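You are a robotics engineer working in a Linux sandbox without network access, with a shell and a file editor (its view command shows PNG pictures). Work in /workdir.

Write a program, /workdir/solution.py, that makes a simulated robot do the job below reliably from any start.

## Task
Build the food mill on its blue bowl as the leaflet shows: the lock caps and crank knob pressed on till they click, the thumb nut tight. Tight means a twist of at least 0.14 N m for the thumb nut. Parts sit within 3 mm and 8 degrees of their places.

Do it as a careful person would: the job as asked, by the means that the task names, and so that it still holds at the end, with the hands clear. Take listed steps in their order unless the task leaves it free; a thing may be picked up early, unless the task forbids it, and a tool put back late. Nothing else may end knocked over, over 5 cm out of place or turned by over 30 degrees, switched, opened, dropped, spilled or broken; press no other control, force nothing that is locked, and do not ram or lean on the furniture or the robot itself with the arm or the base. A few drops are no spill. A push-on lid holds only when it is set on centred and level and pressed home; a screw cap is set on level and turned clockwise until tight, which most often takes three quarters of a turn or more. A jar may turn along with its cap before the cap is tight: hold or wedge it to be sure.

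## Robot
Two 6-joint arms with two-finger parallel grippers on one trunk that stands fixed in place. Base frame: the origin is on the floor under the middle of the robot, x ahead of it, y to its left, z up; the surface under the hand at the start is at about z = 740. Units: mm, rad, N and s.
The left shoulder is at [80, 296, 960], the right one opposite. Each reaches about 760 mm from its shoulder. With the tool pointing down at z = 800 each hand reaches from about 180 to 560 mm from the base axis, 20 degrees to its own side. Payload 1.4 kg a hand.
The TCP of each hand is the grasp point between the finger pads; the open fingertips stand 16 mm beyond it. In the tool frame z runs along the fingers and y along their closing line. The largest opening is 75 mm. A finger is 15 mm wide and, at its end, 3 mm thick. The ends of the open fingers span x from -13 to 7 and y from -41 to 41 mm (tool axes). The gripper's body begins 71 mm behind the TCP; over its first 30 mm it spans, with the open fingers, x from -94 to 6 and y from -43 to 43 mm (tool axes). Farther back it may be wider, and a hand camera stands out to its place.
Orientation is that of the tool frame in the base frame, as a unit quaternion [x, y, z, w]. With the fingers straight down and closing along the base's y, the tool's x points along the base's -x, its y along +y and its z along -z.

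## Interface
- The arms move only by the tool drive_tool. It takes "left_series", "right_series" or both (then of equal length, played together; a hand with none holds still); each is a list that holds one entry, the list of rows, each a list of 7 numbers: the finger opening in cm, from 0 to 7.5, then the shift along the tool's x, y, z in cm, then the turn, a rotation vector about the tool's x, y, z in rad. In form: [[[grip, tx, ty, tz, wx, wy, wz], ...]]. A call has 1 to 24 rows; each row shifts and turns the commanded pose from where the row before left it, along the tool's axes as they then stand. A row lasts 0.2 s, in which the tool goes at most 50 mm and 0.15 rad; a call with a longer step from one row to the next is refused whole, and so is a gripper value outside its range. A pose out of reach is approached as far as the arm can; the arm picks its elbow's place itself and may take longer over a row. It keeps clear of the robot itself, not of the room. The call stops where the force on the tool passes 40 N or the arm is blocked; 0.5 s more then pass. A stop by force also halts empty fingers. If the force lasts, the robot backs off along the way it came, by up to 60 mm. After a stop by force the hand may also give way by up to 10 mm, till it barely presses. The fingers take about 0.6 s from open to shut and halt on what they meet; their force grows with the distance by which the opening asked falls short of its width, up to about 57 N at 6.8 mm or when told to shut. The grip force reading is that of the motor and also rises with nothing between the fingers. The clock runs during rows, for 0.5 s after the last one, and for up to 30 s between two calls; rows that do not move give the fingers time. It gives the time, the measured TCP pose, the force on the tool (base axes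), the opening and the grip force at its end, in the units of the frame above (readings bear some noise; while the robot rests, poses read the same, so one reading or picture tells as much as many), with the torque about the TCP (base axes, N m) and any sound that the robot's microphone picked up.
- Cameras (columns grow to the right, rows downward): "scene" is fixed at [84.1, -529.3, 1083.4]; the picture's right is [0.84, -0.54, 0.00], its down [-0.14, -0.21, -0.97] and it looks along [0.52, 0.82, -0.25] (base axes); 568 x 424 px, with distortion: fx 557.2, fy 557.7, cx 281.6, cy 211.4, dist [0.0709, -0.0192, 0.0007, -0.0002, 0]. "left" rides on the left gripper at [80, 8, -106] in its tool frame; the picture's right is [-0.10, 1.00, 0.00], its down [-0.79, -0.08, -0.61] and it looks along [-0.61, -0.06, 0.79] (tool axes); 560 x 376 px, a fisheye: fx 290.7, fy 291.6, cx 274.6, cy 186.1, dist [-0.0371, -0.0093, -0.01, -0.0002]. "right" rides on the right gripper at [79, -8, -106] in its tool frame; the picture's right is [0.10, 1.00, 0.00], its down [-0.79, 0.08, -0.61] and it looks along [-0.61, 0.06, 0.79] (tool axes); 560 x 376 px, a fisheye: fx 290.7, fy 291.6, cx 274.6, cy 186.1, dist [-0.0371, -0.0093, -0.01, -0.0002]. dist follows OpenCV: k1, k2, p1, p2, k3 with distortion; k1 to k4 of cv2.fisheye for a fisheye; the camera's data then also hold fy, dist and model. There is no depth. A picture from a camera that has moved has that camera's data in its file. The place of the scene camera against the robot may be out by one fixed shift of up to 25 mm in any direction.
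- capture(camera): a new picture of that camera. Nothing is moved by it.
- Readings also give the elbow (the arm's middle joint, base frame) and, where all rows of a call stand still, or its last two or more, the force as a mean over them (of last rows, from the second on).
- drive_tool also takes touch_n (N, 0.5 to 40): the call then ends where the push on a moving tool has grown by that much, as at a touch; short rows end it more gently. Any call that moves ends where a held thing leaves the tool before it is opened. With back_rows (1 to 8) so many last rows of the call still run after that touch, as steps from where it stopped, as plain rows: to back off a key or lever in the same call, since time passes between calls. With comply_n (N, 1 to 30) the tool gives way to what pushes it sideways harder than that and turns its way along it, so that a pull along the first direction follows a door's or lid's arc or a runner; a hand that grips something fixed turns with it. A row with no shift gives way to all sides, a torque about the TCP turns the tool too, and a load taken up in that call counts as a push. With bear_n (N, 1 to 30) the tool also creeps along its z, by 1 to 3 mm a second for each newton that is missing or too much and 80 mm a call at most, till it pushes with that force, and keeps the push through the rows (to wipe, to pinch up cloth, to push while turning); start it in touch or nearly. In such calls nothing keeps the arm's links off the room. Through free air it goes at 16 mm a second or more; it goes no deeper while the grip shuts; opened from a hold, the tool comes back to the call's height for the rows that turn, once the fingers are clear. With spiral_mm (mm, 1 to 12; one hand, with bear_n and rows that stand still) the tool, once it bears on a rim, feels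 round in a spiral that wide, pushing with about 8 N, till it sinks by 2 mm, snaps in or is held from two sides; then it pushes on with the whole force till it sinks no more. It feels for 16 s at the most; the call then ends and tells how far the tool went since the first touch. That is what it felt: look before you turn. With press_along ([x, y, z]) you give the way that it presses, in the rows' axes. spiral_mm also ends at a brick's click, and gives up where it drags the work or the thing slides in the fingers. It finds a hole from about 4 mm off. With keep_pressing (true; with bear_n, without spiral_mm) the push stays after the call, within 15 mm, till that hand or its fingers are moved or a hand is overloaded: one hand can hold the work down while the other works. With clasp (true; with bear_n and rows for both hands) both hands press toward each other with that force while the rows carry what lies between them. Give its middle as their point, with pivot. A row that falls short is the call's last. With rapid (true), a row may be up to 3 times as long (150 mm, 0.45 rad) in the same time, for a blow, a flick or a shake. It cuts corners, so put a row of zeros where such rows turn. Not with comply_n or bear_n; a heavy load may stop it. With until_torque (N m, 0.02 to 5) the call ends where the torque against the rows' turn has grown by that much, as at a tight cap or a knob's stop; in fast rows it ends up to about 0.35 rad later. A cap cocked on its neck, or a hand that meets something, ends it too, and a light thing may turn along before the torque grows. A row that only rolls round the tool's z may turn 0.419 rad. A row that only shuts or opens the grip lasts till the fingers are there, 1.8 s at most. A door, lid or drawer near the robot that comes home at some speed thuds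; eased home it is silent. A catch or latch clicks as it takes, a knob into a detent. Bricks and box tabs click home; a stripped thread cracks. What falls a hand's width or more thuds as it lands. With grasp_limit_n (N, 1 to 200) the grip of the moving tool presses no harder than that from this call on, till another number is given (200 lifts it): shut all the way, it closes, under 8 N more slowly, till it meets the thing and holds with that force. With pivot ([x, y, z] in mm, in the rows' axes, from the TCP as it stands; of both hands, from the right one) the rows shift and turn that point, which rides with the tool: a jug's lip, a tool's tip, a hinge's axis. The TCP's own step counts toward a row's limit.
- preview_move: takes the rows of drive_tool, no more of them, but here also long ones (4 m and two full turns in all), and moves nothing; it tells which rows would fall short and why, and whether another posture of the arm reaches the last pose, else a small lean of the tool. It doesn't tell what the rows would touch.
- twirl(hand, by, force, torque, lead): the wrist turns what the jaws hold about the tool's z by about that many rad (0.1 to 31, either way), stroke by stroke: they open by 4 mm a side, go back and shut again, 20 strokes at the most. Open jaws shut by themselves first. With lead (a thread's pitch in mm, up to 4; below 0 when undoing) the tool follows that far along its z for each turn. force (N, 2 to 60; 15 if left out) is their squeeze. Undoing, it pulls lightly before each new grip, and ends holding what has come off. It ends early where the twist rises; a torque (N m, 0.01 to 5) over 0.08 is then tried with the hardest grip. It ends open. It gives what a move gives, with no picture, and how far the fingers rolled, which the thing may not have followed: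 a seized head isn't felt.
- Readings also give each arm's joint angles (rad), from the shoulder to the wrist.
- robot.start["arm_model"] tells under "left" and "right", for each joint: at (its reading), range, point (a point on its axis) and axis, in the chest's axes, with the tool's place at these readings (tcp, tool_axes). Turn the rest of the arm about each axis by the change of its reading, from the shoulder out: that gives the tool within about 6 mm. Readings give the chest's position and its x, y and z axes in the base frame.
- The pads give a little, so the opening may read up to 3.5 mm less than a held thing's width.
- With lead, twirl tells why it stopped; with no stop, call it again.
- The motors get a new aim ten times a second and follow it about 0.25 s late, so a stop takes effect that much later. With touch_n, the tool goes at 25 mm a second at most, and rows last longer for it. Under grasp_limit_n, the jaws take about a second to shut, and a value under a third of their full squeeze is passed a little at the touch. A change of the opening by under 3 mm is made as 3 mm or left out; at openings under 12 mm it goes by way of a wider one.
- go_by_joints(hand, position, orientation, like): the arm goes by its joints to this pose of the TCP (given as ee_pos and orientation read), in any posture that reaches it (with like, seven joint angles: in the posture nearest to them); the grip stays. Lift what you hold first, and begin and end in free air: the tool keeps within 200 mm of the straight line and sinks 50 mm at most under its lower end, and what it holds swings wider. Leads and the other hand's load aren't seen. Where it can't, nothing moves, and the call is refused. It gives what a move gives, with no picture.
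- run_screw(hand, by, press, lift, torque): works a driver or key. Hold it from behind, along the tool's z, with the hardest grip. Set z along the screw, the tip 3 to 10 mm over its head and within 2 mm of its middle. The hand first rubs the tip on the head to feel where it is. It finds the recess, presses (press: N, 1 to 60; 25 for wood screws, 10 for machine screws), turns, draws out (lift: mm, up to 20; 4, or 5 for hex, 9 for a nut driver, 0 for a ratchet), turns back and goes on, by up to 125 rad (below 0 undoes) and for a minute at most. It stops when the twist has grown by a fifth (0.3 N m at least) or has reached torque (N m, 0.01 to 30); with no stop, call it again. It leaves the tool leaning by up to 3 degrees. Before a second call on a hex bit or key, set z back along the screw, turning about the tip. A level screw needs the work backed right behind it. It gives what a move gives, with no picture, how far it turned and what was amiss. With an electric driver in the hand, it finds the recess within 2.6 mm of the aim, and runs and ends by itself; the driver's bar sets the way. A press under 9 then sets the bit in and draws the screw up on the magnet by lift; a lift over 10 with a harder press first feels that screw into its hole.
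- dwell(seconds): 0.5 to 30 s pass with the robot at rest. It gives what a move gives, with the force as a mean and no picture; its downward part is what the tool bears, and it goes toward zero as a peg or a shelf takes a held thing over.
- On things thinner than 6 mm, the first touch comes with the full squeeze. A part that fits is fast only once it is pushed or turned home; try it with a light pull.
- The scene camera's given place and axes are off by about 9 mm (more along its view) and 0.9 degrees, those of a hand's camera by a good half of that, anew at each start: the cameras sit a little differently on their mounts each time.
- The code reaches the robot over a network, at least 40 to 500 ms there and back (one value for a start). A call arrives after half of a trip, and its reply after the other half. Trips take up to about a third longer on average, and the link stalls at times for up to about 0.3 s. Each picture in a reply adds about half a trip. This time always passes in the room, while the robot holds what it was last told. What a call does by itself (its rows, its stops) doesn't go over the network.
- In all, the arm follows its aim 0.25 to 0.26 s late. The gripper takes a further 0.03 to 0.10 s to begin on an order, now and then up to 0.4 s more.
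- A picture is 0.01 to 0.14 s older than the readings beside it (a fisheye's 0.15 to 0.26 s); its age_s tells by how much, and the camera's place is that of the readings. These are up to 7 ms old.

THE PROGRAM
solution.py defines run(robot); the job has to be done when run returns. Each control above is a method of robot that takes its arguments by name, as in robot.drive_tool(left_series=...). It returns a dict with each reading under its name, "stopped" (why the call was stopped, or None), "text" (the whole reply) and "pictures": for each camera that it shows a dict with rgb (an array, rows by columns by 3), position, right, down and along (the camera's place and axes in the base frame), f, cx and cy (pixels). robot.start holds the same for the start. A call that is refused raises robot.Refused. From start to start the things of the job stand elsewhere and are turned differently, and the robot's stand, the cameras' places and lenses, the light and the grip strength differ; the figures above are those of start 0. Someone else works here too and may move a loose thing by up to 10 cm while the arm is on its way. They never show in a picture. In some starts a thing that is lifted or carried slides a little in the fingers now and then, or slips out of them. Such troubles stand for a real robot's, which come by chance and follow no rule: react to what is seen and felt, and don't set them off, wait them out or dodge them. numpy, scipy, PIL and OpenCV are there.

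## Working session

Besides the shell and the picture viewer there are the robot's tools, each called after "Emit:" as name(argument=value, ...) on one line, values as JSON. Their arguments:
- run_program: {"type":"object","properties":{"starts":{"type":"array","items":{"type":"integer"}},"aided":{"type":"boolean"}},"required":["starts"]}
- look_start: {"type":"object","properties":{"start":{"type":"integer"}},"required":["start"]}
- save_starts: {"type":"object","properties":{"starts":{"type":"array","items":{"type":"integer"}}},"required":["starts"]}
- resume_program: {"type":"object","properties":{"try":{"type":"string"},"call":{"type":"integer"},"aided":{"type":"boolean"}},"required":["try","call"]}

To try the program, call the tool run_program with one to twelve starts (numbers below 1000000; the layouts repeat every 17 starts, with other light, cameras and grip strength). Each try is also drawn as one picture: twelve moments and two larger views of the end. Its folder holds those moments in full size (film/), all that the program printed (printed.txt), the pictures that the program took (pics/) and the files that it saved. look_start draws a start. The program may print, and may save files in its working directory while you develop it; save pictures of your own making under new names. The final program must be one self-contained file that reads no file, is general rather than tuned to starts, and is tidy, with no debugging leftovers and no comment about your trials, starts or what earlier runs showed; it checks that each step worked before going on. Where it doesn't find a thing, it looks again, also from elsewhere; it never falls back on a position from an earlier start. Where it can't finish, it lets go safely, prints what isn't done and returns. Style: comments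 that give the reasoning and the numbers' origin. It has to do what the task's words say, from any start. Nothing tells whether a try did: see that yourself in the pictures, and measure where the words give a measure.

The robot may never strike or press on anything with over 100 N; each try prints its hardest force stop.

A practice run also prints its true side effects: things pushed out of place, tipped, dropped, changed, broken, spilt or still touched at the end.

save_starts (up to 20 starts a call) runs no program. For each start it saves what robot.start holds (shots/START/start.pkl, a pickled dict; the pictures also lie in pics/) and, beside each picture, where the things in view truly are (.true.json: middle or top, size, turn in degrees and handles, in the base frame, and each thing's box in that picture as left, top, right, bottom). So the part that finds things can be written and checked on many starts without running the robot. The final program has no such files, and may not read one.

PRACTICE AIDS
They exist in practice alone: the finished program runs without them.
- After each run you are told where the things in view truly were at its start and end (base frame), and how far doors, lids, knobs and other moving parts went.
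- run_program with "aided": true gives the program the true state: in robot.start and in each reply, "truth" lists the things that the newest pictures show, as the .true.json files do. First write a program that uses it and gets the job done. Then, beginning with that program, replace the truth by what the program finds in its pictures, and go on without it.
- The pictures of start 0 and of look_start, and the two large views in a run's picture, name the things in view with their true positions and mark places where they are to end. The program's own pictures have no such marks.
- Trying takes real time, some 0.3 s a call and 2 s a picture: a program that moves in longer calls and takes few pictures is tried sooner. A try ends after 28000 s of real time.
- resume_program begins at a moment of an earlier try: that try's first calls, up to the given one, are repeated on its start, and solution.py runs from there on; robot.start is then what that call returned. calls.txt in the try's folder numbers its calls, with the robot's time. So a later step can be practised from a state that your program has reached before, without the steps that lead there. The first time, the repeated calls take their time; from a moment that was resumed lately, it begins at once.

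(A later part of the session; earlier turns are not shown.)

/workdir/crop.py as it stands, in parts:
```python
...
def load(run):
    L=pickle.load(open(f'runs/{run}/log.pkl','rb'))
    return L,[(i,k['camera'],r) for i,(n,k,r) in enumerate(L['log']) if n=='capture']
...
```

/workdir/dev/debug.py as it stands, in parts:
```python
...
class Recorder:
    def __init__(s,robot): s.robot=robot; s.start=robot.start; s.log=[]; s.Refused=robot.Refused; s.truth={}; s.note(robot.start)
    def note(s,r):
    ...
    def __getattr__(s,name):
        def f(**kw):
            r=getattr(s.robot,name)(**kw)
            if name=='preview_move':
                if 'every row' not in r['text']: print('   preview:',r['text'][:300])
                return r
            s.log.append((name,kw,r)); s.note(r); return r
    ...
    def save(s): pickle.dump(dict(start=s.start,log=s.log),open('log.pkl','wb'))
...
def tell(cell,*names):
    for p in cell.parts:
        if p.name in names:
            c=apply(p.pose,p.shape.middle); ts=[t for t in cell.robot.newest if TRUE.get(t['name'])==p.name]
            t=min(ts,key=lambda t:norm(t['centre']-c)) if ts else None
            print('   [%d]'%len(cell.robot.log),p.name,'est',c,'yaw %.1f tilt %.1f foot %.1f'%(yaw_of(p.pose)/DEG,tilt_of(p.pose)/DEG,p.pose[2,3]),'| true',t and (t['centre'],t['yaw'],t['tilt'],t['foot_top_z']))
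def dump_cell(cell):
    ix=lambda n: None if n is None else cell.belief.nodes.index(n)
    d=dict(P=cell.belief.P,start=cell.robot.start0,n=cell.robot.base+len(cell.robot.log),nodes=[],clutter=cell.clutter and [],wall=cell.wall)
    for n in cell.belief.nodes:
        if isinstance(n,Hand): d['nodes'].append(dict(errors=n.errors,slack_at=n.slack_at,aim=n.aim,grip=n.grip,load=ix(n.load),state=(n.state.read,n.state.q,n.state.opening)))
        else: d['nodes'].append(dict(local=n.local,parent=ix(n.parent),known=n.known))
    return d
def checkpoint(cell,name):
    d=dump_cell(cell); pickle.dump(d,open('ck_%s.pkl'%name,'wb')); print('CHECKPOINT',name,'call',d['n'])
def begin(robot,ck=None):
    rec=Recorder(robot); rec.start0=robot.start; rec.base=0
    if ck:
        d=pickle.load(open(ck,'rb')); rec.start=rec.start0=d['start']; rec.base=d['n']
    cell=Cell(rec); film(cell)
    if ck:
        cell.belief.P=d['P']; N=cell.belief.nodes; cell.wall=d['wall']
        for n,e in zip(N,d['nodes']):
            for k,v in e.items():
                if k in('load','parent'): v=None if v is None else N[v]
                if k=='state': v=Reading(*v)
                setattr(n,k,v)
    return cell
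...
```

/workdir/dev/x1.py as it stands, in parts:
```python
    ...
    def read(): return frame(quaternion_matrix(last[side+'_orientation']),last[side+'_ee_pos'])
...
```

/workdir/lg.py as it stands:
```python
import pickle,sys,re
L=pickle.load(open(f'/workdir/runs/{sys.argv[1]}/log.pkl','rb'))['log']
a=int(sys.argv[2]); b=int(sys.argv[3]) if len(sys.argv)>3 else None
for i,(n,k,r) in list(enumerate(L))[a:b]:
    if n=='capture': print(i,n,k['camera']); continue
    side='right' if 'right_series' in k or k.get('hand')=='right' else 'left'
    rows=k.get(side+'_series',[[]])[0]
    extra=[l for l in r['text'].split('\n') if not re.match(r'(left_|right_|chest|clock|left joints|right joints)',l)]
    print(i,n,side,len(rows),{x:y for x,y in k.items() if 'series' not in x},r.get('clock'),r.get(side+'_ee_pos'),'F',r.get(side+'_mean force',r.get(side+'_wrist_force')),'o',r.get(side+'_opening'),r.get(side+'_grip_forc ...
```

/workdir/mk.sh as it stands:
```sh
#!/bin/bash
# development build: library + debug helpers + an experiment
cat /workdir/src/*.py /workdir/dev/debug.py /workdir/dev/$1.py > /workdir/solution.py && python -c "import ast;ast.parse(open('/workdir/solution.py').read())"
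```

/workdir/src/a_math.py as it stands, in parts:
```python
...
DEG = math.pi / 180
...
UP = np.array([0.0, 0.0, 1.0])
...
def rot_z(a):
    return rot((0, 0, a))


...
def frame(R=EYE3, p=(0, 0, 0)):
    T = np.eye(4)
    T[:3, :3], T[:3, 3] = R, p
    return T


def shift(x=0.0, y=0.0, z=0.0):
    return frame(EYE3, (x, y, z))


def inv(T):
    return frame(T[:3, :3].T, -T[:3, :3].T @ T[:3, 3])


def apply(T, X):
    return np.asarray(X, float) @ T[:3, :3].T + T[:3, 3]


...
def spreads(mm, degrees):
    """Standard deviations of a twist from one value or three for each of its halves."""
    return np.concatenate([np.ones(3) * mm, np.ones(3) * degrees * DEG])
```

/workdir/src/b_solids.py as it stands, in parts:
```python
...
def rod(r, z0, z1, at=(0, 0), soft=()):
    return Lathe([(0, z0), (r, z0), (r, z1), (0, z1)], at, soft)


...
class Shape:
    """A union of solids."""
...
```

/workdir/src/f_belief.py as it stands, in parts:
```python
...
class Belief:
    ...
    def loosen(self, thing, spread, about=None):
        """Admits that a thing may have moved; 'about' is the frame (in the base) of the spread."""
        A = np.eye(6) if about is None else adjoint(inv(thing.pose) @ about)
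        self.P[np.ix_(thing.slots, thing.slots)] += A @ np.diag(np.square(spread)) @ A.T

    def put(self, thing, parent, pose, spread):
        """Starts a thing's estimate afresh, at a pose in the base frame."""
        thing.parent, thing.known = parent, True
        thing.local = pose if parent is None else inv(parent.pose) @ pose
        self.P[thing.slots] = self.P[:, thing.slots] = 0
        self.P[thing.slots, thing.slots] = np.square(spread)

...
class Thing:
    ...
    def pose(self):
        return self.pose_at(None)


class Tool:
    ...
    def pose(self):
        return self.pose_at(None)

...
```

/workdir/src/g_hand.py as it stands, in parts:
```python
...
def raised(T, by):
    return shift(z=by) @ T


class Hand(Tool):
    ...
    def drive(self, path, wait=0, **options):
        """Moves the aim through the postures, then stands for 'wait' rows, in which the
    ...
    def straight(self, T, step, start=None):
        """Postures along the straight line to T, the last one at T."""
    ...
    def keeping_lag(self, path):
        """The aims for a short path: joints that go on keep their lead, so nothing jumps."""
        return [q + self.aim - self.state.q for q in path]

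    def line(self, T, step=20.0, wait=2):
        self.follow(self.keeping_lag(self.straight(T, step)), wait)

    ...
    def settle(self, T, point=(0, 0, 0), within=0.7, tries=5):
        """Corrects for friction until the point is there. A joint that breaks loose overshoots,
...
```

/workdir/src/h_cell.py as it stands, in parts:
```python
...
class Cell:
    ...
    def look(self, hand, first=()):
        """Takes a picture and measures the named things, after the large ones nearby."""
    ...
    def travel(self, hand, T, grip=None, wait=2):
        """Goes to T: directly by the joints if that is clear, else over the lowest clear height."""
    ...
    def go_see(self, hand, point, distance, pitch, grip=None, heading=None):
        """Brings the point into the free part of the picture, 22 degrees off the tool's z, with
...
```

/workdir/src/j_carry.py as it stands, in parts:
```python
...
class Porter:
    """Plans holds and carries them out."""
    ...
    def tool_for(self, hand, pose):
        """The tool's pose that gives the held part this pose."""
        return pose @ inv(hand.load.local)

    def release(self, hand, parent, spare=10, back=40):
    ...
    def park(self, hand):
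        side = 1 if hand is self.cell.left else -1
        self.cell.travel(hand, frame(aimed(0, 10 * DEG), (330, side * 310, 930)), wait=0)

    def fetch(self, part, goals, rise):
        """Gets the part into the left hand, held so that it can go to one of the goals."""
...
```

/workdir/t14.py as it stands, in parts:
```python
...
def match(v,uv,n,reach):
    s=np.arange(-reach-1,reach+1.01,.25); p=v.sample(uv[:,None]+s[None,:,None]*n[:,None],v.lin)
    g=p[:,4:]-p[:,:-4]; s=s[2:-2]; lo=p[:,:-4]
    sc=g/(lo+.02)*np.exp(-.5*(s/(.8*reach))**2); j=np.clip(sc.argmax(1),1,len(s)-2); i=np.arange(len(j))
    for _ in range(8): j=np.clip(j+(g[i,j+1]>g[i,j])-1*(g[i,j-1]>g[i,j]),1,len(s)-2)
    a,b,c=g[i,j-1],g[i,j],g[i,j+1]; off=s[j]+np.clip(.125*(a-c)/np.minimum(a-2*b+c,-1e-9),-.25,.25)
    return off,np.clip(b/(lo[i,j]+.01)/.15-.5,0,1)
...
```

Emit:
run_program(starts=[0], aided=true)

```text
start 0: the program ran to its end; ended at 144 s after 131 calls; force stops 0; side effects: none; picture: runs/011_start0/film.png
truly, at the start (base frame, mm): mill bowl middle [525.0, 252.0, 771.0], turned -91.0 degrees; mill hopper middle [553.0, 457.0, 786.0], turned -79.0 degrees; sieve disc middle [614.0, -77.0, 754.0], turned -123.0 degrees; mill rotor middle [570.0, 109.0, 790.0], turned -51.0 degrees; rotor spring middle [348.0, 419.0, 750.0], turned 7.0 degrees; spring collar middle [342.0, 238.0, 745.0], turned -31.0 degrees; mill bridge middle [449.0, -15.0, 745.0], turned 49.0 degrees; mill crank middle [382.0, 536.0, 753.0], turned 162.0 degrees; lock cap middle [413.0, 94.0, 748.0], turned 126.0 degrees; lock cap middle [384.0, 294.0, 748.0], turned 119.0 degrees; thumb nut middle [409.0, 190.0, 751.0], turned 179.0 degrees; crank knob middle [300.0, 105.0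, 751.0], turned -149.0 degrees; red tin lid middle [324.0, -165.0, 746.0], turned -91.0 degrees; annatto tin middle [409.0, -166.0, 764.0], turned -91.0 degrees; orange tin lid middle [322.0, -245.0, 746.0], turned -91.0 degrees; thyme tin middle [407.0, -246.0, 764.0], turned -91.0 degrees
truly, at the end (base frame, mm): mill bowl middle [525.0, 252.0, 771.0], turned -91.0 degrees; mill hopper middle [525.0, 252.0, 830.0], turned -172.0 degrees; sieve disc middle [526.0, 252.0, 801.0], turned -53.0 degrees; mill rotor middle [570.0, 109.0, 790.0], turned -51.0 degrees; rotor spring middle [348.0, 419.0, 750.0], turned 7.0 degrees; spring collar middle [342.0, 238.0, 745.0], turned -31.0 degrees; mill bridge middle [449.0, -15.0, 745.0], turned 49.0 degrees; mill crank middle [382.0, 536.0, 753.0], turned 162.0 degrees; lock cap middle [413.0, 94.0, 748.0], turned 126.0 degrees; lock cap middle [384.0, 294.0, 748.0], turned 119.0 degrees; thumb nut middle [409.0, 190.0, 751.0], turned 179.0 degrees; crank knob middle [300.0, 105.0, 751.0], turned -149.0 degrees; green tin lid middle [321.0, -324.0, 746.0], turned -91.0 degrees; chili tin middle [406.0, -326.0, 764.0], turned -91.0 degrees; orange tin lid middle [322.0, -245.0, 746.0], turned -91.0 degrees; thyme tin middle [407.0, -246.0, 764.0], turned -91.0 degrees
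, 771.0], -91.0, 0, [740.0, 802.0])
   [36] hopper est [524.61 253.65 843.93] yaw -170.8 tilt 0.3 foot 797.9 | true ([524.0, 254.0, 844.0], -171.0, 0, [797.0, 891.0])
  lower 6 miss [0.3  0.13 5.33] F [-2.76 -0.73 -1.01] lag [ 2.49 -2.68  0.86] None None
  lower 2 miss [-0.16  0.97  0.83] F [ 1.59  0.46 -0.82] lag [ 2.44 -2.12  2.32] None None
  lower -1 miss [-0.09  1.83  0.32] F [-1.32 -0.02 -1.24] lag [ 2.1  -0.65  1.25] None None
  lower -4 miss [ 0.08  1.38 -1.97] F [-1.57 -0.01 -0.34] lag [ 2.07  0.65 -0.73] None None
   [45] bowl est [525.01 252.8  770.95] yaw -91.1 tilt 0.1 foot 739.9 | true ([525.0, 252.0, 771.0], -91.0, 0, [740.0, 802.0])
   [45] hopper est [524.74 251.91 830.66] yaw -171.3 tilt 0.4 foot 784.7 | true ([525.0, 252.0, 830.0], -172.0, 0, [784.0, 877.0])
CHECKPOINT hopper call 46
disc ferry right 2.7 pitch 29.99999999999999 [340.  20. 740.]
  pick miss [ 0.56 -0.1  -1.16]
  opening 10.6 width 11
  in hand 0.854705274105072 0.7853107344632768 [ 0.74 -0.97  0.44 -0.42 -0.42  0.03]
  set down at [340.79  22.04 741.  ] 0.552811801716687
disc plan 1.6 pitch 21.999999999999996
  pick miss [-0.4  -0.66  0.45]
  opening 10.8 width 11
  in hand 0.683683454990387 0.7457627118644068 [ 0.68  0.36  0.62  1.18 -1.68 -0.03]
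   [76] disc est [343.69  21.99 786.07] yaw -89.1 tilt 2.1 foot 771.8 | true ([344.0, 23.0, 785.0], -90.0, 0, [770.0, 800.0])
   [78] hopper est [524.64 251.81 830.58] yaw -171.5 tilt 0.4 foot 784.6 | true ([525.0, 252.0, 830.0], -172.0, 0, [784.0, 877.0])
   [78] disc est [524.92 253.32 889.26] yaw -51.0 tilt 0.7 foot 875.0 | true ([525.0, 253.0, 889.0], -52.0, 2, [872.0, 905.0])
  lower 10 miss [-0.35 -1.1  12.68] F [-0.17  0.    0.21] lag [ 0.38  2.19 -1.34] None None
  lower 5 miss [-0.1  -0.34  5.  ] F [-0.78  0.31  0.27] lag [ 0.6   2.32 -1.34] None None
  lower 1 miss [-0.18  0.71  1.11] F [-0.05 -0.43  0.18] lag [ 0.13  1.76 -1.45] None None
  lower -2 miss [1.42 0.31 0.42] F [-1.29  0.02  3.32] lag [-0.95  2.71 -3.87] None None
  lower -5 miss [-0.51  0.75 -1.99] F [-1.42 -0.23 13.57] lag [-1.18  1.87 -6.88] None None
   [94] bowl est [524.87 252.75 770.94] yaw -91.1 tilt 0.1 foot 739.9 | true ([525.0, 252.0, 771.0], -91.0, 0, [740.0, 802.0])
   [94] hopper est [524.64 251.98 830.4 ] yaw -171.4 tilt 0.2 foot 784.4 | true ([525.0, 252.0, 830.0], -172.0, 0, [784.0, 877.0])
   [94] disc est [523.57 252.2  803.48] yaw -51.3 tilt 1.4 foot 789.2 | true ([526.0, 252.0, 801.0], -53.0, 0, [787.0, 816.0])
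CHECKPOINT disc call 94
```

```bash
cd /workdir && head -12 runs/011_start0/printed.txt; ls runs/011_start0/ov; cat > ov.py <<'E'
import sys,glob,cv2,numpy as np
run=sys.argv[1]; ims=[]
for n in sys.argv[2:]:
    f=glob.glob(f'/workdir/runs/{run}/ov/%04d_*.jpg'%int(n))[0]; im=cv2.imread(f)[0:560,200:920].copy(); cv2.putText(im,n,(5,20),0,.7,(0,0,255),2); ims.append(im)
k=2 if len(ims)<=4 else 3
while len(ims)%k: ims.append(ims[0]*0)
im=np.vstack([np.hstack(ims[i:i+k]) for i in range(0,len(ims),k)])
if k==3: im=cv2.resize(im,None,fx=.7,fy=.7,interpolation=cv2.INTER_AREA)
cv2.imwrite('/workdir/v/a.png',im)
E
tail -5 runs/011_start0/calls.txt | cut -c1-200
```

```text
True /workdir/runs/011_start0
CHECKPOINT survey call 19
hopper plan 4.3 pitch 30.048631911459502
  pick miss [ 0.06 -0.31 -1.22]
  opening 3.2 width 3.5
  in hand 0.7906833291053772 0.7621483375959079 [-2.19  0.9   0.17  0.44 -0.32  1.89]
   [28] hopper est [552.49 460.06 815.02] yaw -76.8 tilt 0.6 foot 769.0 | true ([552.0, 458.0, 815.0], -77.0, 1, [767.0, 862.0])
   [30] bowl est [524.83 252.69 770.99] yaw -91.0 tilt 0.1 foot 740.0 | true ([525.0, 252.0, 771.0], -91.0, 0, [740.0, 802.0])
   [30] hopper est [524.72 258.52 873.39] yaw -169.8 tilt 1.4 foot 827.4 | true ([523.0, 259.0, 874.0], -170.0, 1, [826.0, 922.0])
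   [32] bowl est [524.91 252.75 770.99] yaw -91.0 tilt 0.1 foot 740.0 | true ([525.0, 252.0, 771.0], -91.0, 0, [740.0, 802.0])
   [32] hopper est [524.59 258.68 872.68] yaw -170.0 tilt 1.1 foot 826.7 | true ([523.0, 259.0, 873.0], -170.0, 1, [825.0, 922.0])
   [36] bowl est [525.   252.82 770.94] yaw -91.0 tilt 0.1 foot 739.9 | true ([525.0, 252.0, 771.0], -91.0, 0, [740.0, 802.0])
0019_left.jpg
0019_right.jpg
0021_left.jpg
0023_left.jpg
0028_left.jpg
0030_left.jpg
0032_right.jpg
0034_left.jpg
0036_right.jpg
0044_left.jpg
0045_right.jpg
0049_right.jpg
0051_right.jpg
0056_right.jpg
0058_right.jpg
0065_right.jpg
0068_left.jpg
0070_left.jpg
0076_left.jpg
0078_left.jpg
0080_left.jpg
0094_left.jpg
127 138.6 s drive_tool
128 141.0 s drive_tool
129 141.9 s drive_tool
130 143.8 s drive_tool
131 144.1 s capture
```

```bash
cd /workdir && python ov.py 011_start0 28 32 45 56 78 94; head -12 runs/011_start0/calls.txt
```

```text
1 0.2 s preview_move
2 2.9 s drive_tool
3 3.1 s preview_move
4 3.3 s preview_move
5 5.2 s drive_tool
6 5.4 s capture
7 5.7 s preview_move
8 5.8 s preview_move
9 7.8 s drive_tool
10 8.0 s capture
11 8.3 s preview_move
12 8.5 s preview_move
```

View /workdir/v/a.png

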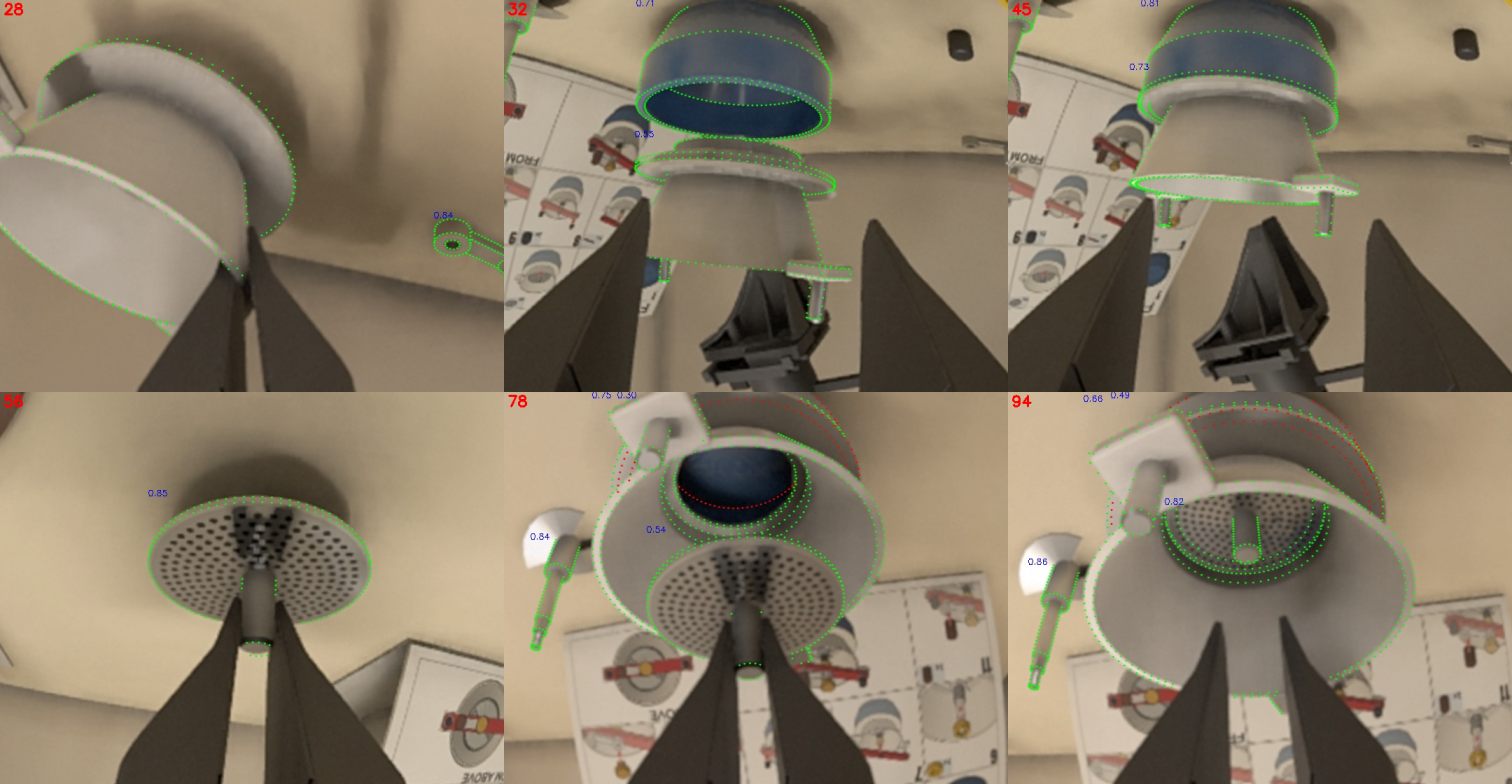

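```bash
cd /workdir && python - <<'E'
s=open('dev/debug.py').read()
s=s.replace("s.truth={}; s.note","s.truth={}; s.count=0; s.note").replace("r=getattr(s.robot,name)(**kw)\n","r=getattr(s.robot,name)(**kw); s.count+=1\n").replace("n=cell.robot.base+len(cell.robot.log)","n=cell.robot.base+cell.robot.count")
s=s.replace("clutter=cell.clutter and []","clutter=[(c.spread,c.height,T) for c,T in cell.clutter]").replace("cell.wall=d['wall']","cell.wall=d['wall']; cell.clutter=[(Shape(rod(r,0,h)),T) for r,h,T in d['clutter']]")
s+='''
def extra(r):
    import re
    return [l for l in r['text'].split('\\n') if not re.match(r'(left_|right_|chest|clock|left joints|right joints)',l)] or ''
def lower(P,hand,goal,heights,wait=2,**kw):
    part=hand.load
    for h in heights:
        T=P.tool_for(hand,raised(goal(),h))
        r=hand.drive(hand.keeping_lag(hand.straight(T,4)),wait,**kw)
        print('  lower',h,'at',apply(inv(goal()),part.pose[:3,3]),'F',hand.force,'lag',hand.chain.pose(hand.aim)[:3,3]-hand.state.read[:3,3],extra(r))
    return apply(inv(goal()),part.pose[:3,3])[2]
def spiral(hand,goal,force=8,mm=4):
    r=hand.drive([],2,bear_n=force,spiral_mm=mm,press_along=(hand.pose[:3,:3].T@-UP).tolist())
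    print('  spiral at',apply(inv(goal()),hand.load.pose[:3,3]),'F',hand.force,r['clock'],extra(r))
    return apply(inv(goal()),hand.load.pose[:3,3])[2]
def watch(cell,point,things,dist=200,pitch=62):
    cell.go_see(cell.right,point,dist,pitch*DEG,75); cell.look(cell.right,things)
'''
open('dev/debug.py','w').write(s)
import pickle
d=pickle.load(open('runs/011_start0/ck_disc.pkl','rb')); d['n']=131; pickle.dump(d,open('runs/011_start0/ck_disc.pkl','wb'))
E
cat > dev/x3.py <<'E'
def mount(P,part,parent,seat,rise,engage,goals=None,spare=10,back=60):
    cell=P.cell; L,R=cell.hands; hop=cell.part('hopper')
    goal=P.fetch(part,goals or [parent.pose@seat],rise); tell(cell,part.name)
    rel=inv(parent.pose)@goal; G=lambda: parent.pose@rel; key=lambda:L.load.local[:3,3]
    cell.travel(L,P.tool_for(L,raised(G(),rise))); cell.look(L,[parent,part]); tell(cell,parent.name,part.name)
    watch(cell,part.pose[:3,3],[parent,part]); tell(cell,parent.name,part.name)
    L.line(P.tool_for(L,raised(G(),engage+6))); cell.look(L,[parent,part]); L.settle(P.tool_for(L,raised(G(),engage+3)),key(),0.5); cell.look(R,[parent,part]); tell(cell,parent.name,part.name)
    checkpoint(cell,part.name+'_over')
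    z=lower(P,L,G,(engage,engage-3,engage-6))
    if z>engage-3.5: z=spiral(L,G)
    if z<engage-3: lower(P,L,G,[h for h in (z-8,z/2,3) if 2<h<z]+[0,-3])
    cell.look(R,[parent,part]); tell(cell,parent.name,part.name)
    P.release(L,parent,spare,back); cell.belief.loosen(part,spreads(1.5,1.5)); cell.look(L,[parent,part]); cell.look(R,[parent,part]); tell(cell,parent.name,part.name)
    P.park(R); checkpoint(cell,part.name)
def run(robot):
    cell=begin(robot,'/workdir/runs/011_start0/ck_disc.pkl'); P=Porter(cell); L,R=cell.hands; B=cell.belief
    try:
        bowl,hop,disc,rotor,spring,collar,bridge=[cell.part(n) for n in('bowl','hopper','disc','rotor','spring','collar','bridge')]
        B.put(disc,hop,hop.pose@shift(z=3),spreads((.6,.6,.2),(.2,.2,1)))
        mount(P,rotor,disc,shift(z=3),85,26)
        mount(P,spring,rotor,shift(z=35),85,64)
        mount(P,collar,rotor,shift(z=55),65,44)
        mount(P,bridge,hop,shift(z=71),55,22)
    finally: cell.robot.save()
E
./mk.sh x3
```

```text
(no output)
```

Emit:
resume_program(try="011_start0", call=131, aided=true)

```text
start 0: the program ran to its end; ended at 362 s after 184 calls; force stops 3, the hardest at 47 N; side effects: none; picture: runs/012_start0/film.png
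truly, at the start (base frame, mm): mill bowl middle [525.0, 252.0, 771.0], turned -91.0 degrees; mill hopper middle [553.0, 457.0, 786.0], turned -79.0 degrees; sieve disc middle [614.0, -77.0, 754.0], turned -123.0 degrees; mill rotor middle [570.0, 109.0, 790.0], turned -51.0 degrees; rotor spring middle [348.0, 419.0, 750.0], turned 7.0 degrees; spring collar middle [342.0, 238.0, 745.0], turned -31.0 degrees; mill bridge middle [449.0, -15.0, 745.0], turned 49.0 degrees; mill crank middle [382.0, 536.0, 753.0], turned 162.0 degrees; lock cap middle [413.0, 94.0, 748.0], turned 126.0 degrees; lock cap middle [384.0, 294.0, 748.0], turned 119.0 degrees; thumb nut middle [409.0, 190.0, 751.0], turned 179.0 degrees; crank knob middle [300.0, 105.0, 751.0], turned -149.0 degrees; red tin lid middle [324.0, -165.0, 746.0], turned -91.0 degrees; annatto tin middle [409.0, -166.0, 764.0], turned -91.0 degrees; orange tin lid middle [322.0, -245.0, 746.0], turned -91.0 degrees; thyme tin middle [407.0, -246.0, 764.0], turned -91.0 degrees
truly, at the end (base frame, mm): mill bowl middle [526.0, 252.0, 771.0], turned -91.0 degrees; mill hopper middle [525.0, 252.0, 830.0], turned -172.0 degrees; sieve disc middle [526.0, 252.0, 801.0], turned -53.0 degrees; mill rotor middle [526.0, 252.0, 840.0], turned -37.0 degrees; rotor spring middle [527.0, 252.0, 834.0], turned -13.0 degrees; spring collar middle [527.0, 253.0, 849.0], turned -37.0 degrees; mill bridge middle [526.0, 252.0, 860.0], turned 8.0 degrees; mill crank middle [382.0, 536.0, 753.0], turned 162.0 degrees; lock cap middle [413.0, 94.0, 748.0], turned 126.0 degrees; lock cap middle [384.0, 294.0, 748.0], turned 119.0 degrees; thumb nut middle [409.0, 190.0, 751.0], turned 179.0 degrees; crank knob middle [300.0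, 105.0, 751.0], turned -149.0 degrees; chili tin middle [406.0, -326.0, 764.0], turned -91.0 degrees; green tin lid middle [321.0, -324.0, 746.0], turned -91.0 degrees; thyme tin middle [407.0, -246.0, 764.0], turned -91.0 degrees; orange tin lid middle [322.0, -245.0, 746.0], turned -91.0 degrees
 [-0.73 -0.07 -0.11 -0.1  -0.03  0.12]
   [116] bridge est [447.35 -15.59 773.93] yaw 48.8 tilt 0.3 foot 768.9 | true ([448.0, -14.0, 772.0], 49.0, 0, [767.0, 777.0])
   [118] hopper est [525.01 251.89 829.95] yaw -171.6 tilt 0.1 foot 784.0 | true ([525.0, 252.0, 830.0], -171.0, 0, [784.0, 877.0])
   [118] bridge est [523.74 254.2  911.75] yaw 9.1 tilt 1.0 foot 906.8 | true ([525.0, 254.0, 911.0], 9.0, 1, [905.0, 917.0])
   [120] hopper est [525.01 251.89 829.95] yaw -171.6 tilt 0.1 foot 783.9 | true ([525.0, 252.0, 830.0], -171.0, 0, [784.0, 877.0])
   [120] bridge est [523.77 254.23 911.28] yaw 9.1 tilt 0.9 foot 906.3 | true ([525.0, 254.0, 911.0], 9.0, 1, [905.0, 917.0])
   [128] hopper est [525.01 251.88 829.94] yaw -171.6 tilt 0.1 foot 783.9 | true ([525.0, 252.0, 830.0], -171.0, 0, [784.0, 877.0])
   [128] bridge est [526.32 251.21 883.26] yaw 8.4 tilt 0.2 foot 878.3 | true ([527.0, 251.0, 883.0], 8.0, 0, [878.0, 888.0])
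CHECKPOINT bridge_over call 299
  lower 22 at [-1.68  0.14 20.95] F [ 4.14 -0.25 -0.41] lag [-0.56  0.65  2.29] ['stops so far: 3, the hardest at 47 N']
  lower 19 at [-0.7   0.59 20.85] F [-2.56  0.11 -0.95] lag [0.11 0.14 0.42] ['stops so far: 3, the hardest at 47 N']
  lower 16 at [-1.27  0.02 15.97] F [0.75 0.2  0.32] lag [1.28 0.33 0.46] ['stops so far: 3, the hardest at 47 N']
  lower 7.969707283139883 at [-0.47  0.2   8.98] F [-0.4   0.46  0.68] lag [ 1.75  0.22 -0.53] ['stops so far: 3, the hardest at 47 N']
  lower 7.984853641569941 at [-0.16  0.92  8.56] F [0.16 0.43 0.87] lag [ 2.01 -0.68 -1.11] ['stops so far: 3, the hardest at 47 N']
  lower 3 at [-0.21  0.02  2.56] F [-0.03  0.08  1.11] lag [ 2.16 -0.69 -0.69] ['stops so far: 3, the hardest at 47 N']
  lower 0 at [-0.18  0.36  1.17] F [-0.2   0.21  0.87] lag [ 2.32 -1.   -1.86] ['stops so far: 3, the hardest at 47 N']
  lower -3 at [-0.08  0.14 -1.33] F [-0.12  0.27  9.19] lag [ 2.35 -1.1  -3.52] ['stops so far: 3, the hardest at 47 N']
   [137] hopper est [525.   251.87 829.92] yaw -171.6 tilt 0.1 foot 783.9 | true ([525.0, 252.0, 830.0], -172.0, 0, [784.0, 877.0])
   [137] bridge est [524.99 252.03 859.64] yaw 8.3 tilt 0.3 foot 854.6 | true ([526.0, 252.0, 860.0], 8.0, 0, [855.0, 865.0])
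   [142] hopper est [524.99 251.88 829.92] yaw -171.6 tilt 0.1 foot 783.9 | true ([525.0, 252.0, 830.0], -172.0, 0, [784.0, 877.0])
   [142] bridge est [524.61 251.61 860.36] yaw 8.3 tilt 0.1 foot 855.4 | true ([526.0, 252.0, 860.0], 8.0, 0, [855.0, 865.0])
CHECKPOINT bridge call 315
```

```bash
cd /workdir && grep -v "hopper est\|disc est" runs/012_start0/printed.txt | sed "s/\['stops so far[^]]*\]//" | cut -c1-330 | head -62
```

```text
rotor plan 1.1 pitch 21.999999999999996
  pick miss [ 0.1  -0.14  1.23]
  opening 10.1 width 11
  in hand 0.7466828227043152 0.6115107913669064 [ 1.64  0.23  0.51  0.08 -1.33  0.01]
   [11] rotor est [568.71 109.32 820.14] yaw -51.1 tilt 1.1 foot 770.6 | true ([569.0, 110.0, 819.0], -51.0, 1, [769.0, 870.0])
   [13] rotor est [521.73 251.61 920.27] yaw -36.4 tilt 1.1 foot 870.8 | true ([522.0, 252.0, 920.0], -36.0, 2, [868.0, 971.0])
   [15] rotor est [521.9  251.49 920.34] yaw -36.3 tilt 1.8 foot 870.9 | true ([522.0, 252.0, 920.0], -36.0, 2, [869.0, 971.0])
   [23] rotor est [525.45 252.08 867.22] yaw -36.3 tilt 0.4 foot 817.7 | true ([525.0, 252.0, 867.0], -36.0, 1, [816.0, 917.0])
CHECKPOINT rotor_over call 163
  lower 26 at [ 0.48 -1.19 25.94] F [ 3.48 -0.27 -1.21] lag [1.   0.73 3.  ] 
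  lower 23 at [ 0.09 -0.1  24.15] F [ 2.17 -0.36 -1.02] lag [1.01 0.87 1.85] 
  lower 20 at [ 0.83  0.44 21.44] F [ 1.87 -0.07 -0.69] lag [0.22 1.01 0.39] 
  lower 13.443688568986545 at [ 0.29  0.37 15.25] F [ 0.08  0.07 -0.17] lag [ 0.    0.75 -1.44] 
  lower 10.721844284493272 at [1.19 0.35 9.36] F [-1.95  0.21 -0.98] lag [-1.04  1.2  -0.08] 
  lower 3 at [-0.74 -0.18  4.87] F [-0.13  0.16 -0.3 ] lag [-0.57  0.95 -1.97] 
  lower 0 at [-0.7   0.24 -0.11] F [-0.28 -0.22 -0.57] lag [-0.24  0.51 -1.85] 
  lower -3 at [-0.63  0.16 -1.61] F [-3.17  0.21  3.74] lag [ 0.1   0.17 -3.24] 
   [32] rotor est [525.4  252.32 838.44] yaw -36.6 tilt 0.2 foot 788.9 | true ([525.0, 252.0, 840.0], -36.0, 1, [790.0, 890.0])
   [37] rotor est [525.05 252.44 840.16] yaw -36.6 tilt 0.6 foot 790.7 | true ([525.0, 252.0, 840.0], -36.0, 0, [790.0, 889.0])
CHECKPOINT rotor call 179
spring plan 4.2 pitch 21.999999999999996
  pick miss [-0.31 -0.13 -0.36]
  opening 14.7 width 15
  in hand 0.7948132753372192 0.6170212765957447 [ 1.05  0.07  0.46 -0.22 -1.46 -0.01]
   [47] spring est [349.47 420.12 783.33] yaw 7.0 tilt 1.8 foot 773.3 | true ([349.0, 418.0, 783.0], 7.0, 0, [773.0, 793.0])
   [49] rotor est [525.29 252.32 839.8 ] yaw -36.7 tilt 0.5 foot 790.3 | true ([525.0, 252.0, 840.0], -36.0, 0, [790.0, 889.0])
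   [49] spring est [526.79 248.94 920.16] yaw -21.2 tilt 1.1 foot 910.2 | true ([525.0, 249.0, 921.0], -21.0, 1, [911.0, 931.0])
   [51] rotor est [525.39 252.32 839.72] yaw -36.7 tilt 0.2 foot 790.2 | true ([525.0, 252.0, 840.0], -36.0, 0, [790.0, 889.0])
   [51] spring est [525.97 249.33 920.35] yaw -21.1 tilt 1.2 foot 910.4 | true ([524.0, 250.0, 920.0], -21.0, 1, [910.0, 931.0])
   [59] rotor est [525.42 252.35 839.69] yaw -36.7 tilt 0.1 foot 790.2 | true ([525.0, 252.0, 840.0], -36.0, 0, [790.0, 889.0])
   [59] spring est [525.67 252.52 903.25] yaw -21.7 tilt 0.4 foot 893.3 | true ([525.0, 253.0, 903.0], -22.0, 2, [893.0, 913.0])
CHECKPOINT spring_over call 210
  lower 64 at [-1.62  0.2  63.94] F [-1.98  0.08  0.24] lag [ 0.13 -0.06  1.49] 
  lower 61 at [-1.72  0.06 61.84] F [-0.86  0.21  0.54] lag [ 1.73 -0.61  0.68] 
  lower 58 at [-0.18  0.9  56.32] F [ 1.14 -0.4   0.85] lag [ 1.71 -1.46  2.38] 
  lower 48.321584583934055 at [ 0.23  0.26 50.12] F [-0.26 -0.03  0.96] lag [ 1.67 -1.61  0.57] 
  lower 28.160792291967027 at [ 0.22  0.03 39.54] F [-5.12  0.54 23.7 ] lag [  1.78  -1.54 -10.85] 
  lower 3 at [ 3.14  0.68 38.73] F [-4.9  0.9 14. ] lag [-0.  0.  0.] 
  lower 0 at [ 4.41  0.94 38.23] F [-5.   0.5 14.6] lag [-0.  0.  0.] 
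  lower -3 at [ 4.78  1.24 38.12] F [-4.1  0.4 14.1] lag [-0.  0.  0.] 
   [68] rotor est [525.55 252.31 839.66] yaw -36.7 tilt 0.1 foot 790.2 | true ([527.0, 252.0, 840.0], -37.0, 0, [790.0, 889.0])
   [68] spring est [529.64 252.36 873.27] yaw -21.6 tilt 2.9 foot 863.3 | true ([529.0, 253.0, 878.0], -21.0, 4, [868.0, 889.0])
   [73] rotor est [525.68 252.3  839.64] yaw -36.7 tilt 0.1 foot 790.1 | true ([527.0, 252.0, 840.0], -37.0, 0, [790.0, 889.0])
   [73] spring est [531.39 249.73 871.4 ] yaw -21.5 tilt 2.7 foot 861.4 | true ([527.0, 252.0, 834.0], -13.0, 0, [824.0, 844.0])
CHECKPOINT spring call 226
collar plan 4.2 pitch 21.999999999999996
  pick miss [-0.1   0.58 -1.29]
  opening 20.2 width 22
  in hand 0.7359133958816528 0.6831683168316832 [ 0.17 -0.21  0.18 -0.09  0.55 -0.07]
   [83] collar est [342.16 237.27 778.9 ] yaw -31.5 tilt 0.4 foot 773.9 | true ([343.0, 237.0, 778.0], -31.0, 0, [773.0, 783.0])
   [85] rotor est [525.77 252.43 839.65] yaw -36.7 tilt 0.1 foot 790.1 | true ([527.0, 252.0, 840.0], -37.0, 0, [790.0, 889.0])
   [85] collar est [524.9  253.06 913.13] yaw -36.1 tilt 0.7 foot 908.1 | true ([524.0, 253.0, 913.0], -36.0, 0, [908.0, 918.0])
   [87] rotor est [525.84 252.41 839.62] yaw -36.7 tilt 0.1 foot 790.1 | true ([527.0, 252.0, 840.0], -37.0, 0, [790.0, 889.0])
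   [87] collar est [524.59 253.36 913.41] yaw -36.0 tilt 0.6 foot 908.4 | true ([525.0, 253.0, 913.0], -36.0, 0, [908.0, 918.0])
   [92] rotor est [525.92 252.42 839.67] yaw -36.7 tilt 0.1 foot 790.2 | true ([527.0, 252.0, 840.0], -37.0, 0, [790.0, 889.0])
   [92] collar est [525.76 252.16 896.88] yaw -36.5 tilt 0.1 foot 891.9 | true ([526.0, 252.0, 897.0], -37.0, 1, [892.0, 902.0])
CHECKPOINT collar_over call 253
  lower 44 at [ 0.65  0.82 44.53] F [-2.92  0.07 -0.18] lag [ 2.21 -1.21  3.06] 
  lower 41 at [-0.86 -0.52 40.74] F [ 1.12 -0.13  0.87] lag [ 3.12 -1.29  3.32] 
  lower 38 at [-0.26 -0.27 36.53] F [-0.58  0.06  0.37] lag [ 3.42 -1.27  4.8 ] 
  lower 28.525521904744323 at [ 0.94  0.48 31.31] F [ 0.3  -0.18  0.94] lag [ 2.52 -1.15  1.98] 
  lower 18.26276095237216 at [ 0.79 -0.63 18.31] F [-0.3   0.01  1.06] lag [ 2.3  -0.21  1.88] 
```

```bash
cd /workdir && grep -v "hopper est\|disc est" runs/012_start0/printed.txt | sed "s/\['stops so far[^]]*\]//" | cut -c1-230 | sed -n '63,73p'; python lg.py 012_start0 64 68 | cut -c1-600; python ov.py 012_start0 15 37 51 92 120 142
```

```text
  lower 3 at [-0.72 -0.12  3.22] F [-0.31 -0.61  1.42] lag [ 2.99 -0.56  1.64] 
  lower 0 at [-0.12 -0.34 -0.99] F [-1.78 -0.06  1.66] lag [ 3.23 -0.41  2.61] 
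  lower -3 at [-0.12 -0.1  -1.49] F [ 0.5  -0.09  5.89] lag [ 3.37 -0.46  1.09] 
   [101] rotor est [525.92 252.41 839.67] yaw -36.7 tilt 0.1 foot 790.2 | true ([526.0, 252.0, 840.0], -37.0, 0, [790.0, 889.0])
   [101] collar est [526.04 252.71 848.97] yaw -36.3 tilt 0.4 foot 844.0 | true ([526.0, 253.0, 849.0], -36.0, 1, [844.0, 854.0])
   [106] rotor est [525.92 252.42 839.67] yaw -36.6 tilt 0.1 foot 790.2 | true ([526.0, 252.0, 840.0], -37.0, 0, [790.0, 889.0])
   [106] collar est [525.9  252.57 848.94] yaw -36.3 tilt 3.3 foot 844.0 | true ([526.0, 253.0, 849.0], -36.0, 0, [844.0, 854.0])
CHECKPOINT collar call 269
bridge plan 7.1 pitch 21.999999999999996
  pick miss [-0.56 -0.27 -0.57]
  opening 20.0 width 22
64 drive_tool left 12 {} 241.4 [525.3, 253.9, 885.9] F [-4.9, 0.9, 14.0] o 14.7 56.8 ['stops so far: 1, the hardest at 46 N', 'stopped in row 8 (left hand): the force on the tool passed its limit at 46 N (the readings are from after the stop); the commanded pose is now the measured one']
65 drive_tool left 12 {} 243.7 [526.4, 253.7, 885.4] F [-5.0, 0.5, 14.6] o 14.7 56.9 ['stops so far: 2, the hardest at 47 N', 'stopped in row 9 (left hand): the force on the tool passed its limit at 47 N (the readings are from after the stop); the commanded pose is now the measured one']
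66 drive_tool left 13 {} 246.0 [526.8, 253.9, 885.3] F [-4.1, 0.4, 14.1] o 14.7 57.0 ['stops so far: 3, the hardest at 47 N', 'stopped in row 8 (left hand): the force on the tool passed its limit at 44 N (the readings are from after the stop); the commanded pose is now the measured one']
67 capture right
```

View /workdir/v/a.png

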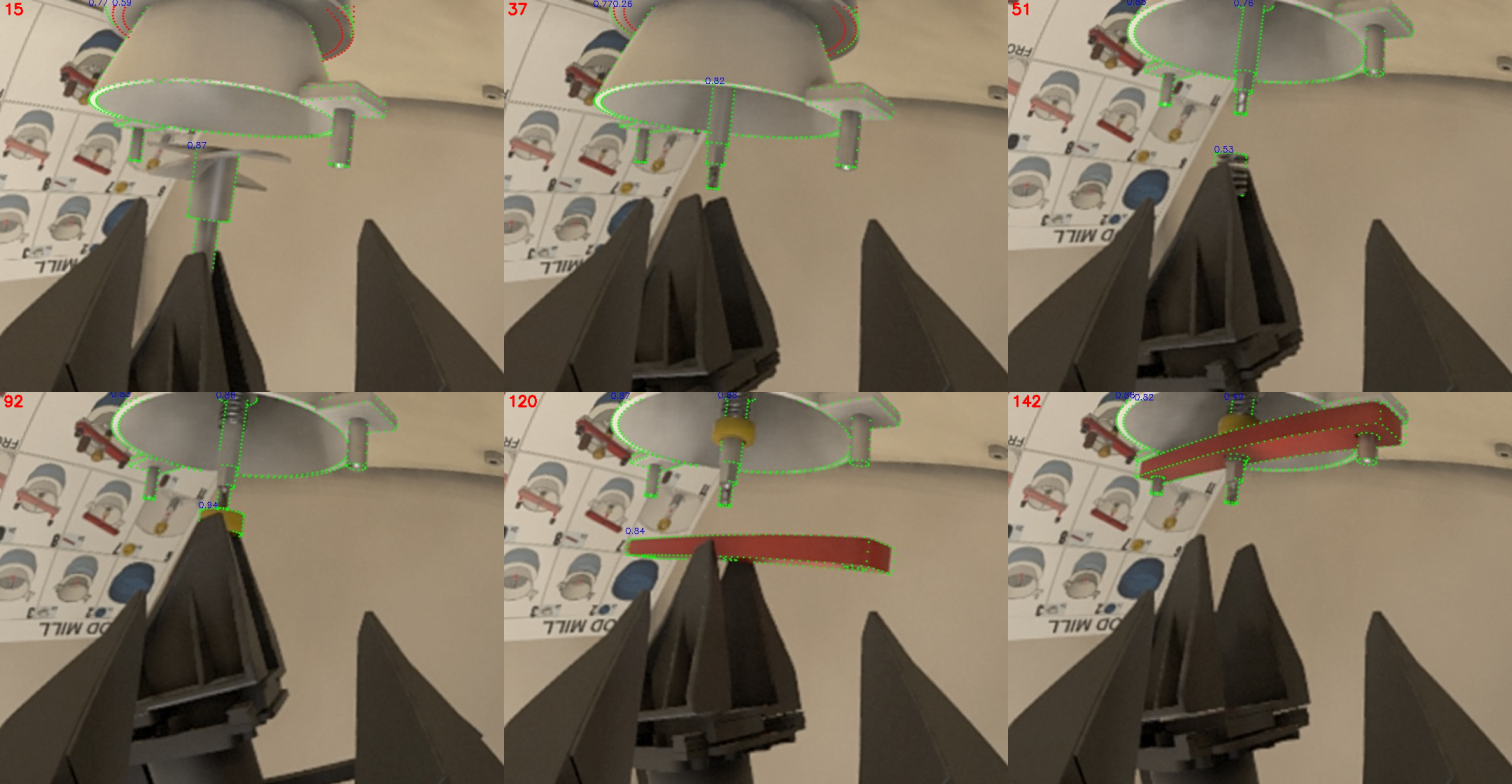

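```bash
cd /workdir && sed -i "s/(left_|right_|chest|clock|left joints|right joints)/(left_|right_|chest|clock|left joints|right joints|stops so far)/" dev/debug.py lg.py && cat > dev/x4.py <<'E'
def over(P,part,parent,goals,rise,engage,see):
    cell=P.cell; L,R=cell.hands
    goal=P.fetch(part,goals,rise)
    rel=inv(parent.pose)@goal; G=lambda: parent.pose@rel; key=lambda:L.load.local[:3,3]
    cell.travel(L,P.tool_for(L,raised(G(),rise))); cell.look(L,see+[part])
    watch(cell,part.pose[:3,3]-10*UP,see+[part],pitch=66)
    L.line(P.tool_for(L,raised(G(),engage+6))); cell.look(L,see+[part]); L.settle(P.tool_for(L,raised(G(),engage+3)),key(),0.5); cell.look(R,see+[part]); tell(cell,part.name)
    return G
def press(hand,goal,force,rows=6):
    r=hand.drive([],rows,bear_n=force,press_along=(hand.pose[:3,:3].T@-UP).tolist())
    print('  press',force,'at',apply(inv(goal()),hand.load.pose[:3,3]),'F',hand.force,r['clock'],extra(r),[k for k in r if 'sound' in k or 'heard' in k])
def run(robot):
    cell=begin(robot,'/workdir/runs/012_start0/ck_bridge.pkl'); P=Porter(cell); L,R=cell.hands; B=cell.belief
    try:
        bowl,hop,disc,rotor,spring,collar,bridge,crank=[cell.part(n) for n in('bowl','hopper','disc','rotor','spring','collar','bridge','crank')]
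        B.put(spring,rotor,rotor.pose@shift(z=34),spreads(.5,.5)); B.loosen(rotor,spreads((1,1,.1),.7)); B.loosen(bowl,spreads((1,1,.01),.01))
        for cap,sg in zip([p for p in cell.parts if p.name=='cap'],(1,-1)):
            G=over(P,cap,hop,[hop.pose@shift(sg*73.3,0,81)],35,12,[hop])
            z=lower(P,L,G,(12,9,6))
            if z>9: z=spiral(L,G)
            for f in (8,15,25): press(L,G,f)
            cell.look(R,[hop,cap]); tell(cell,'cap','bridge')
            P.release(L,hop,10,40); B.loosen(cap,spreads(1.5,1.5)); cell.look(L,[hop,cap]); cell.look(R,[hop,cap]); tell(cell,'cap','bridge','hopper')
            P.park(R); checkpoint(cell,'cap%d'%sg)
        G=over(P,crank,rotor,[rotor.pose@frame(rot_z(k*60*DEG),(0,0,77)) for k in range(6)],45,22,[rotor]); tell(cell,'rotor')
        checkpoint(cell,'crank_over')
        z=lower(P,L,G,(20,16,12,9,6,3,0,-2),touch_n=8)
        cell.look(R,[rotor,crank]); tell(cell,'crank','rotor')
        P.release(L,rotor,10,40); B.loosen(crank,spreads(1.5,3)); cell.look(L,[rotor,crank]); cell.look(R,[rotor,crank]); tell(cell,'crank','rotor')
        P.park(R); checkpoint(cell,'crank')
    finally: cell.robot.save()
E
./mk.sh x4
```

```text
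(no output)
```

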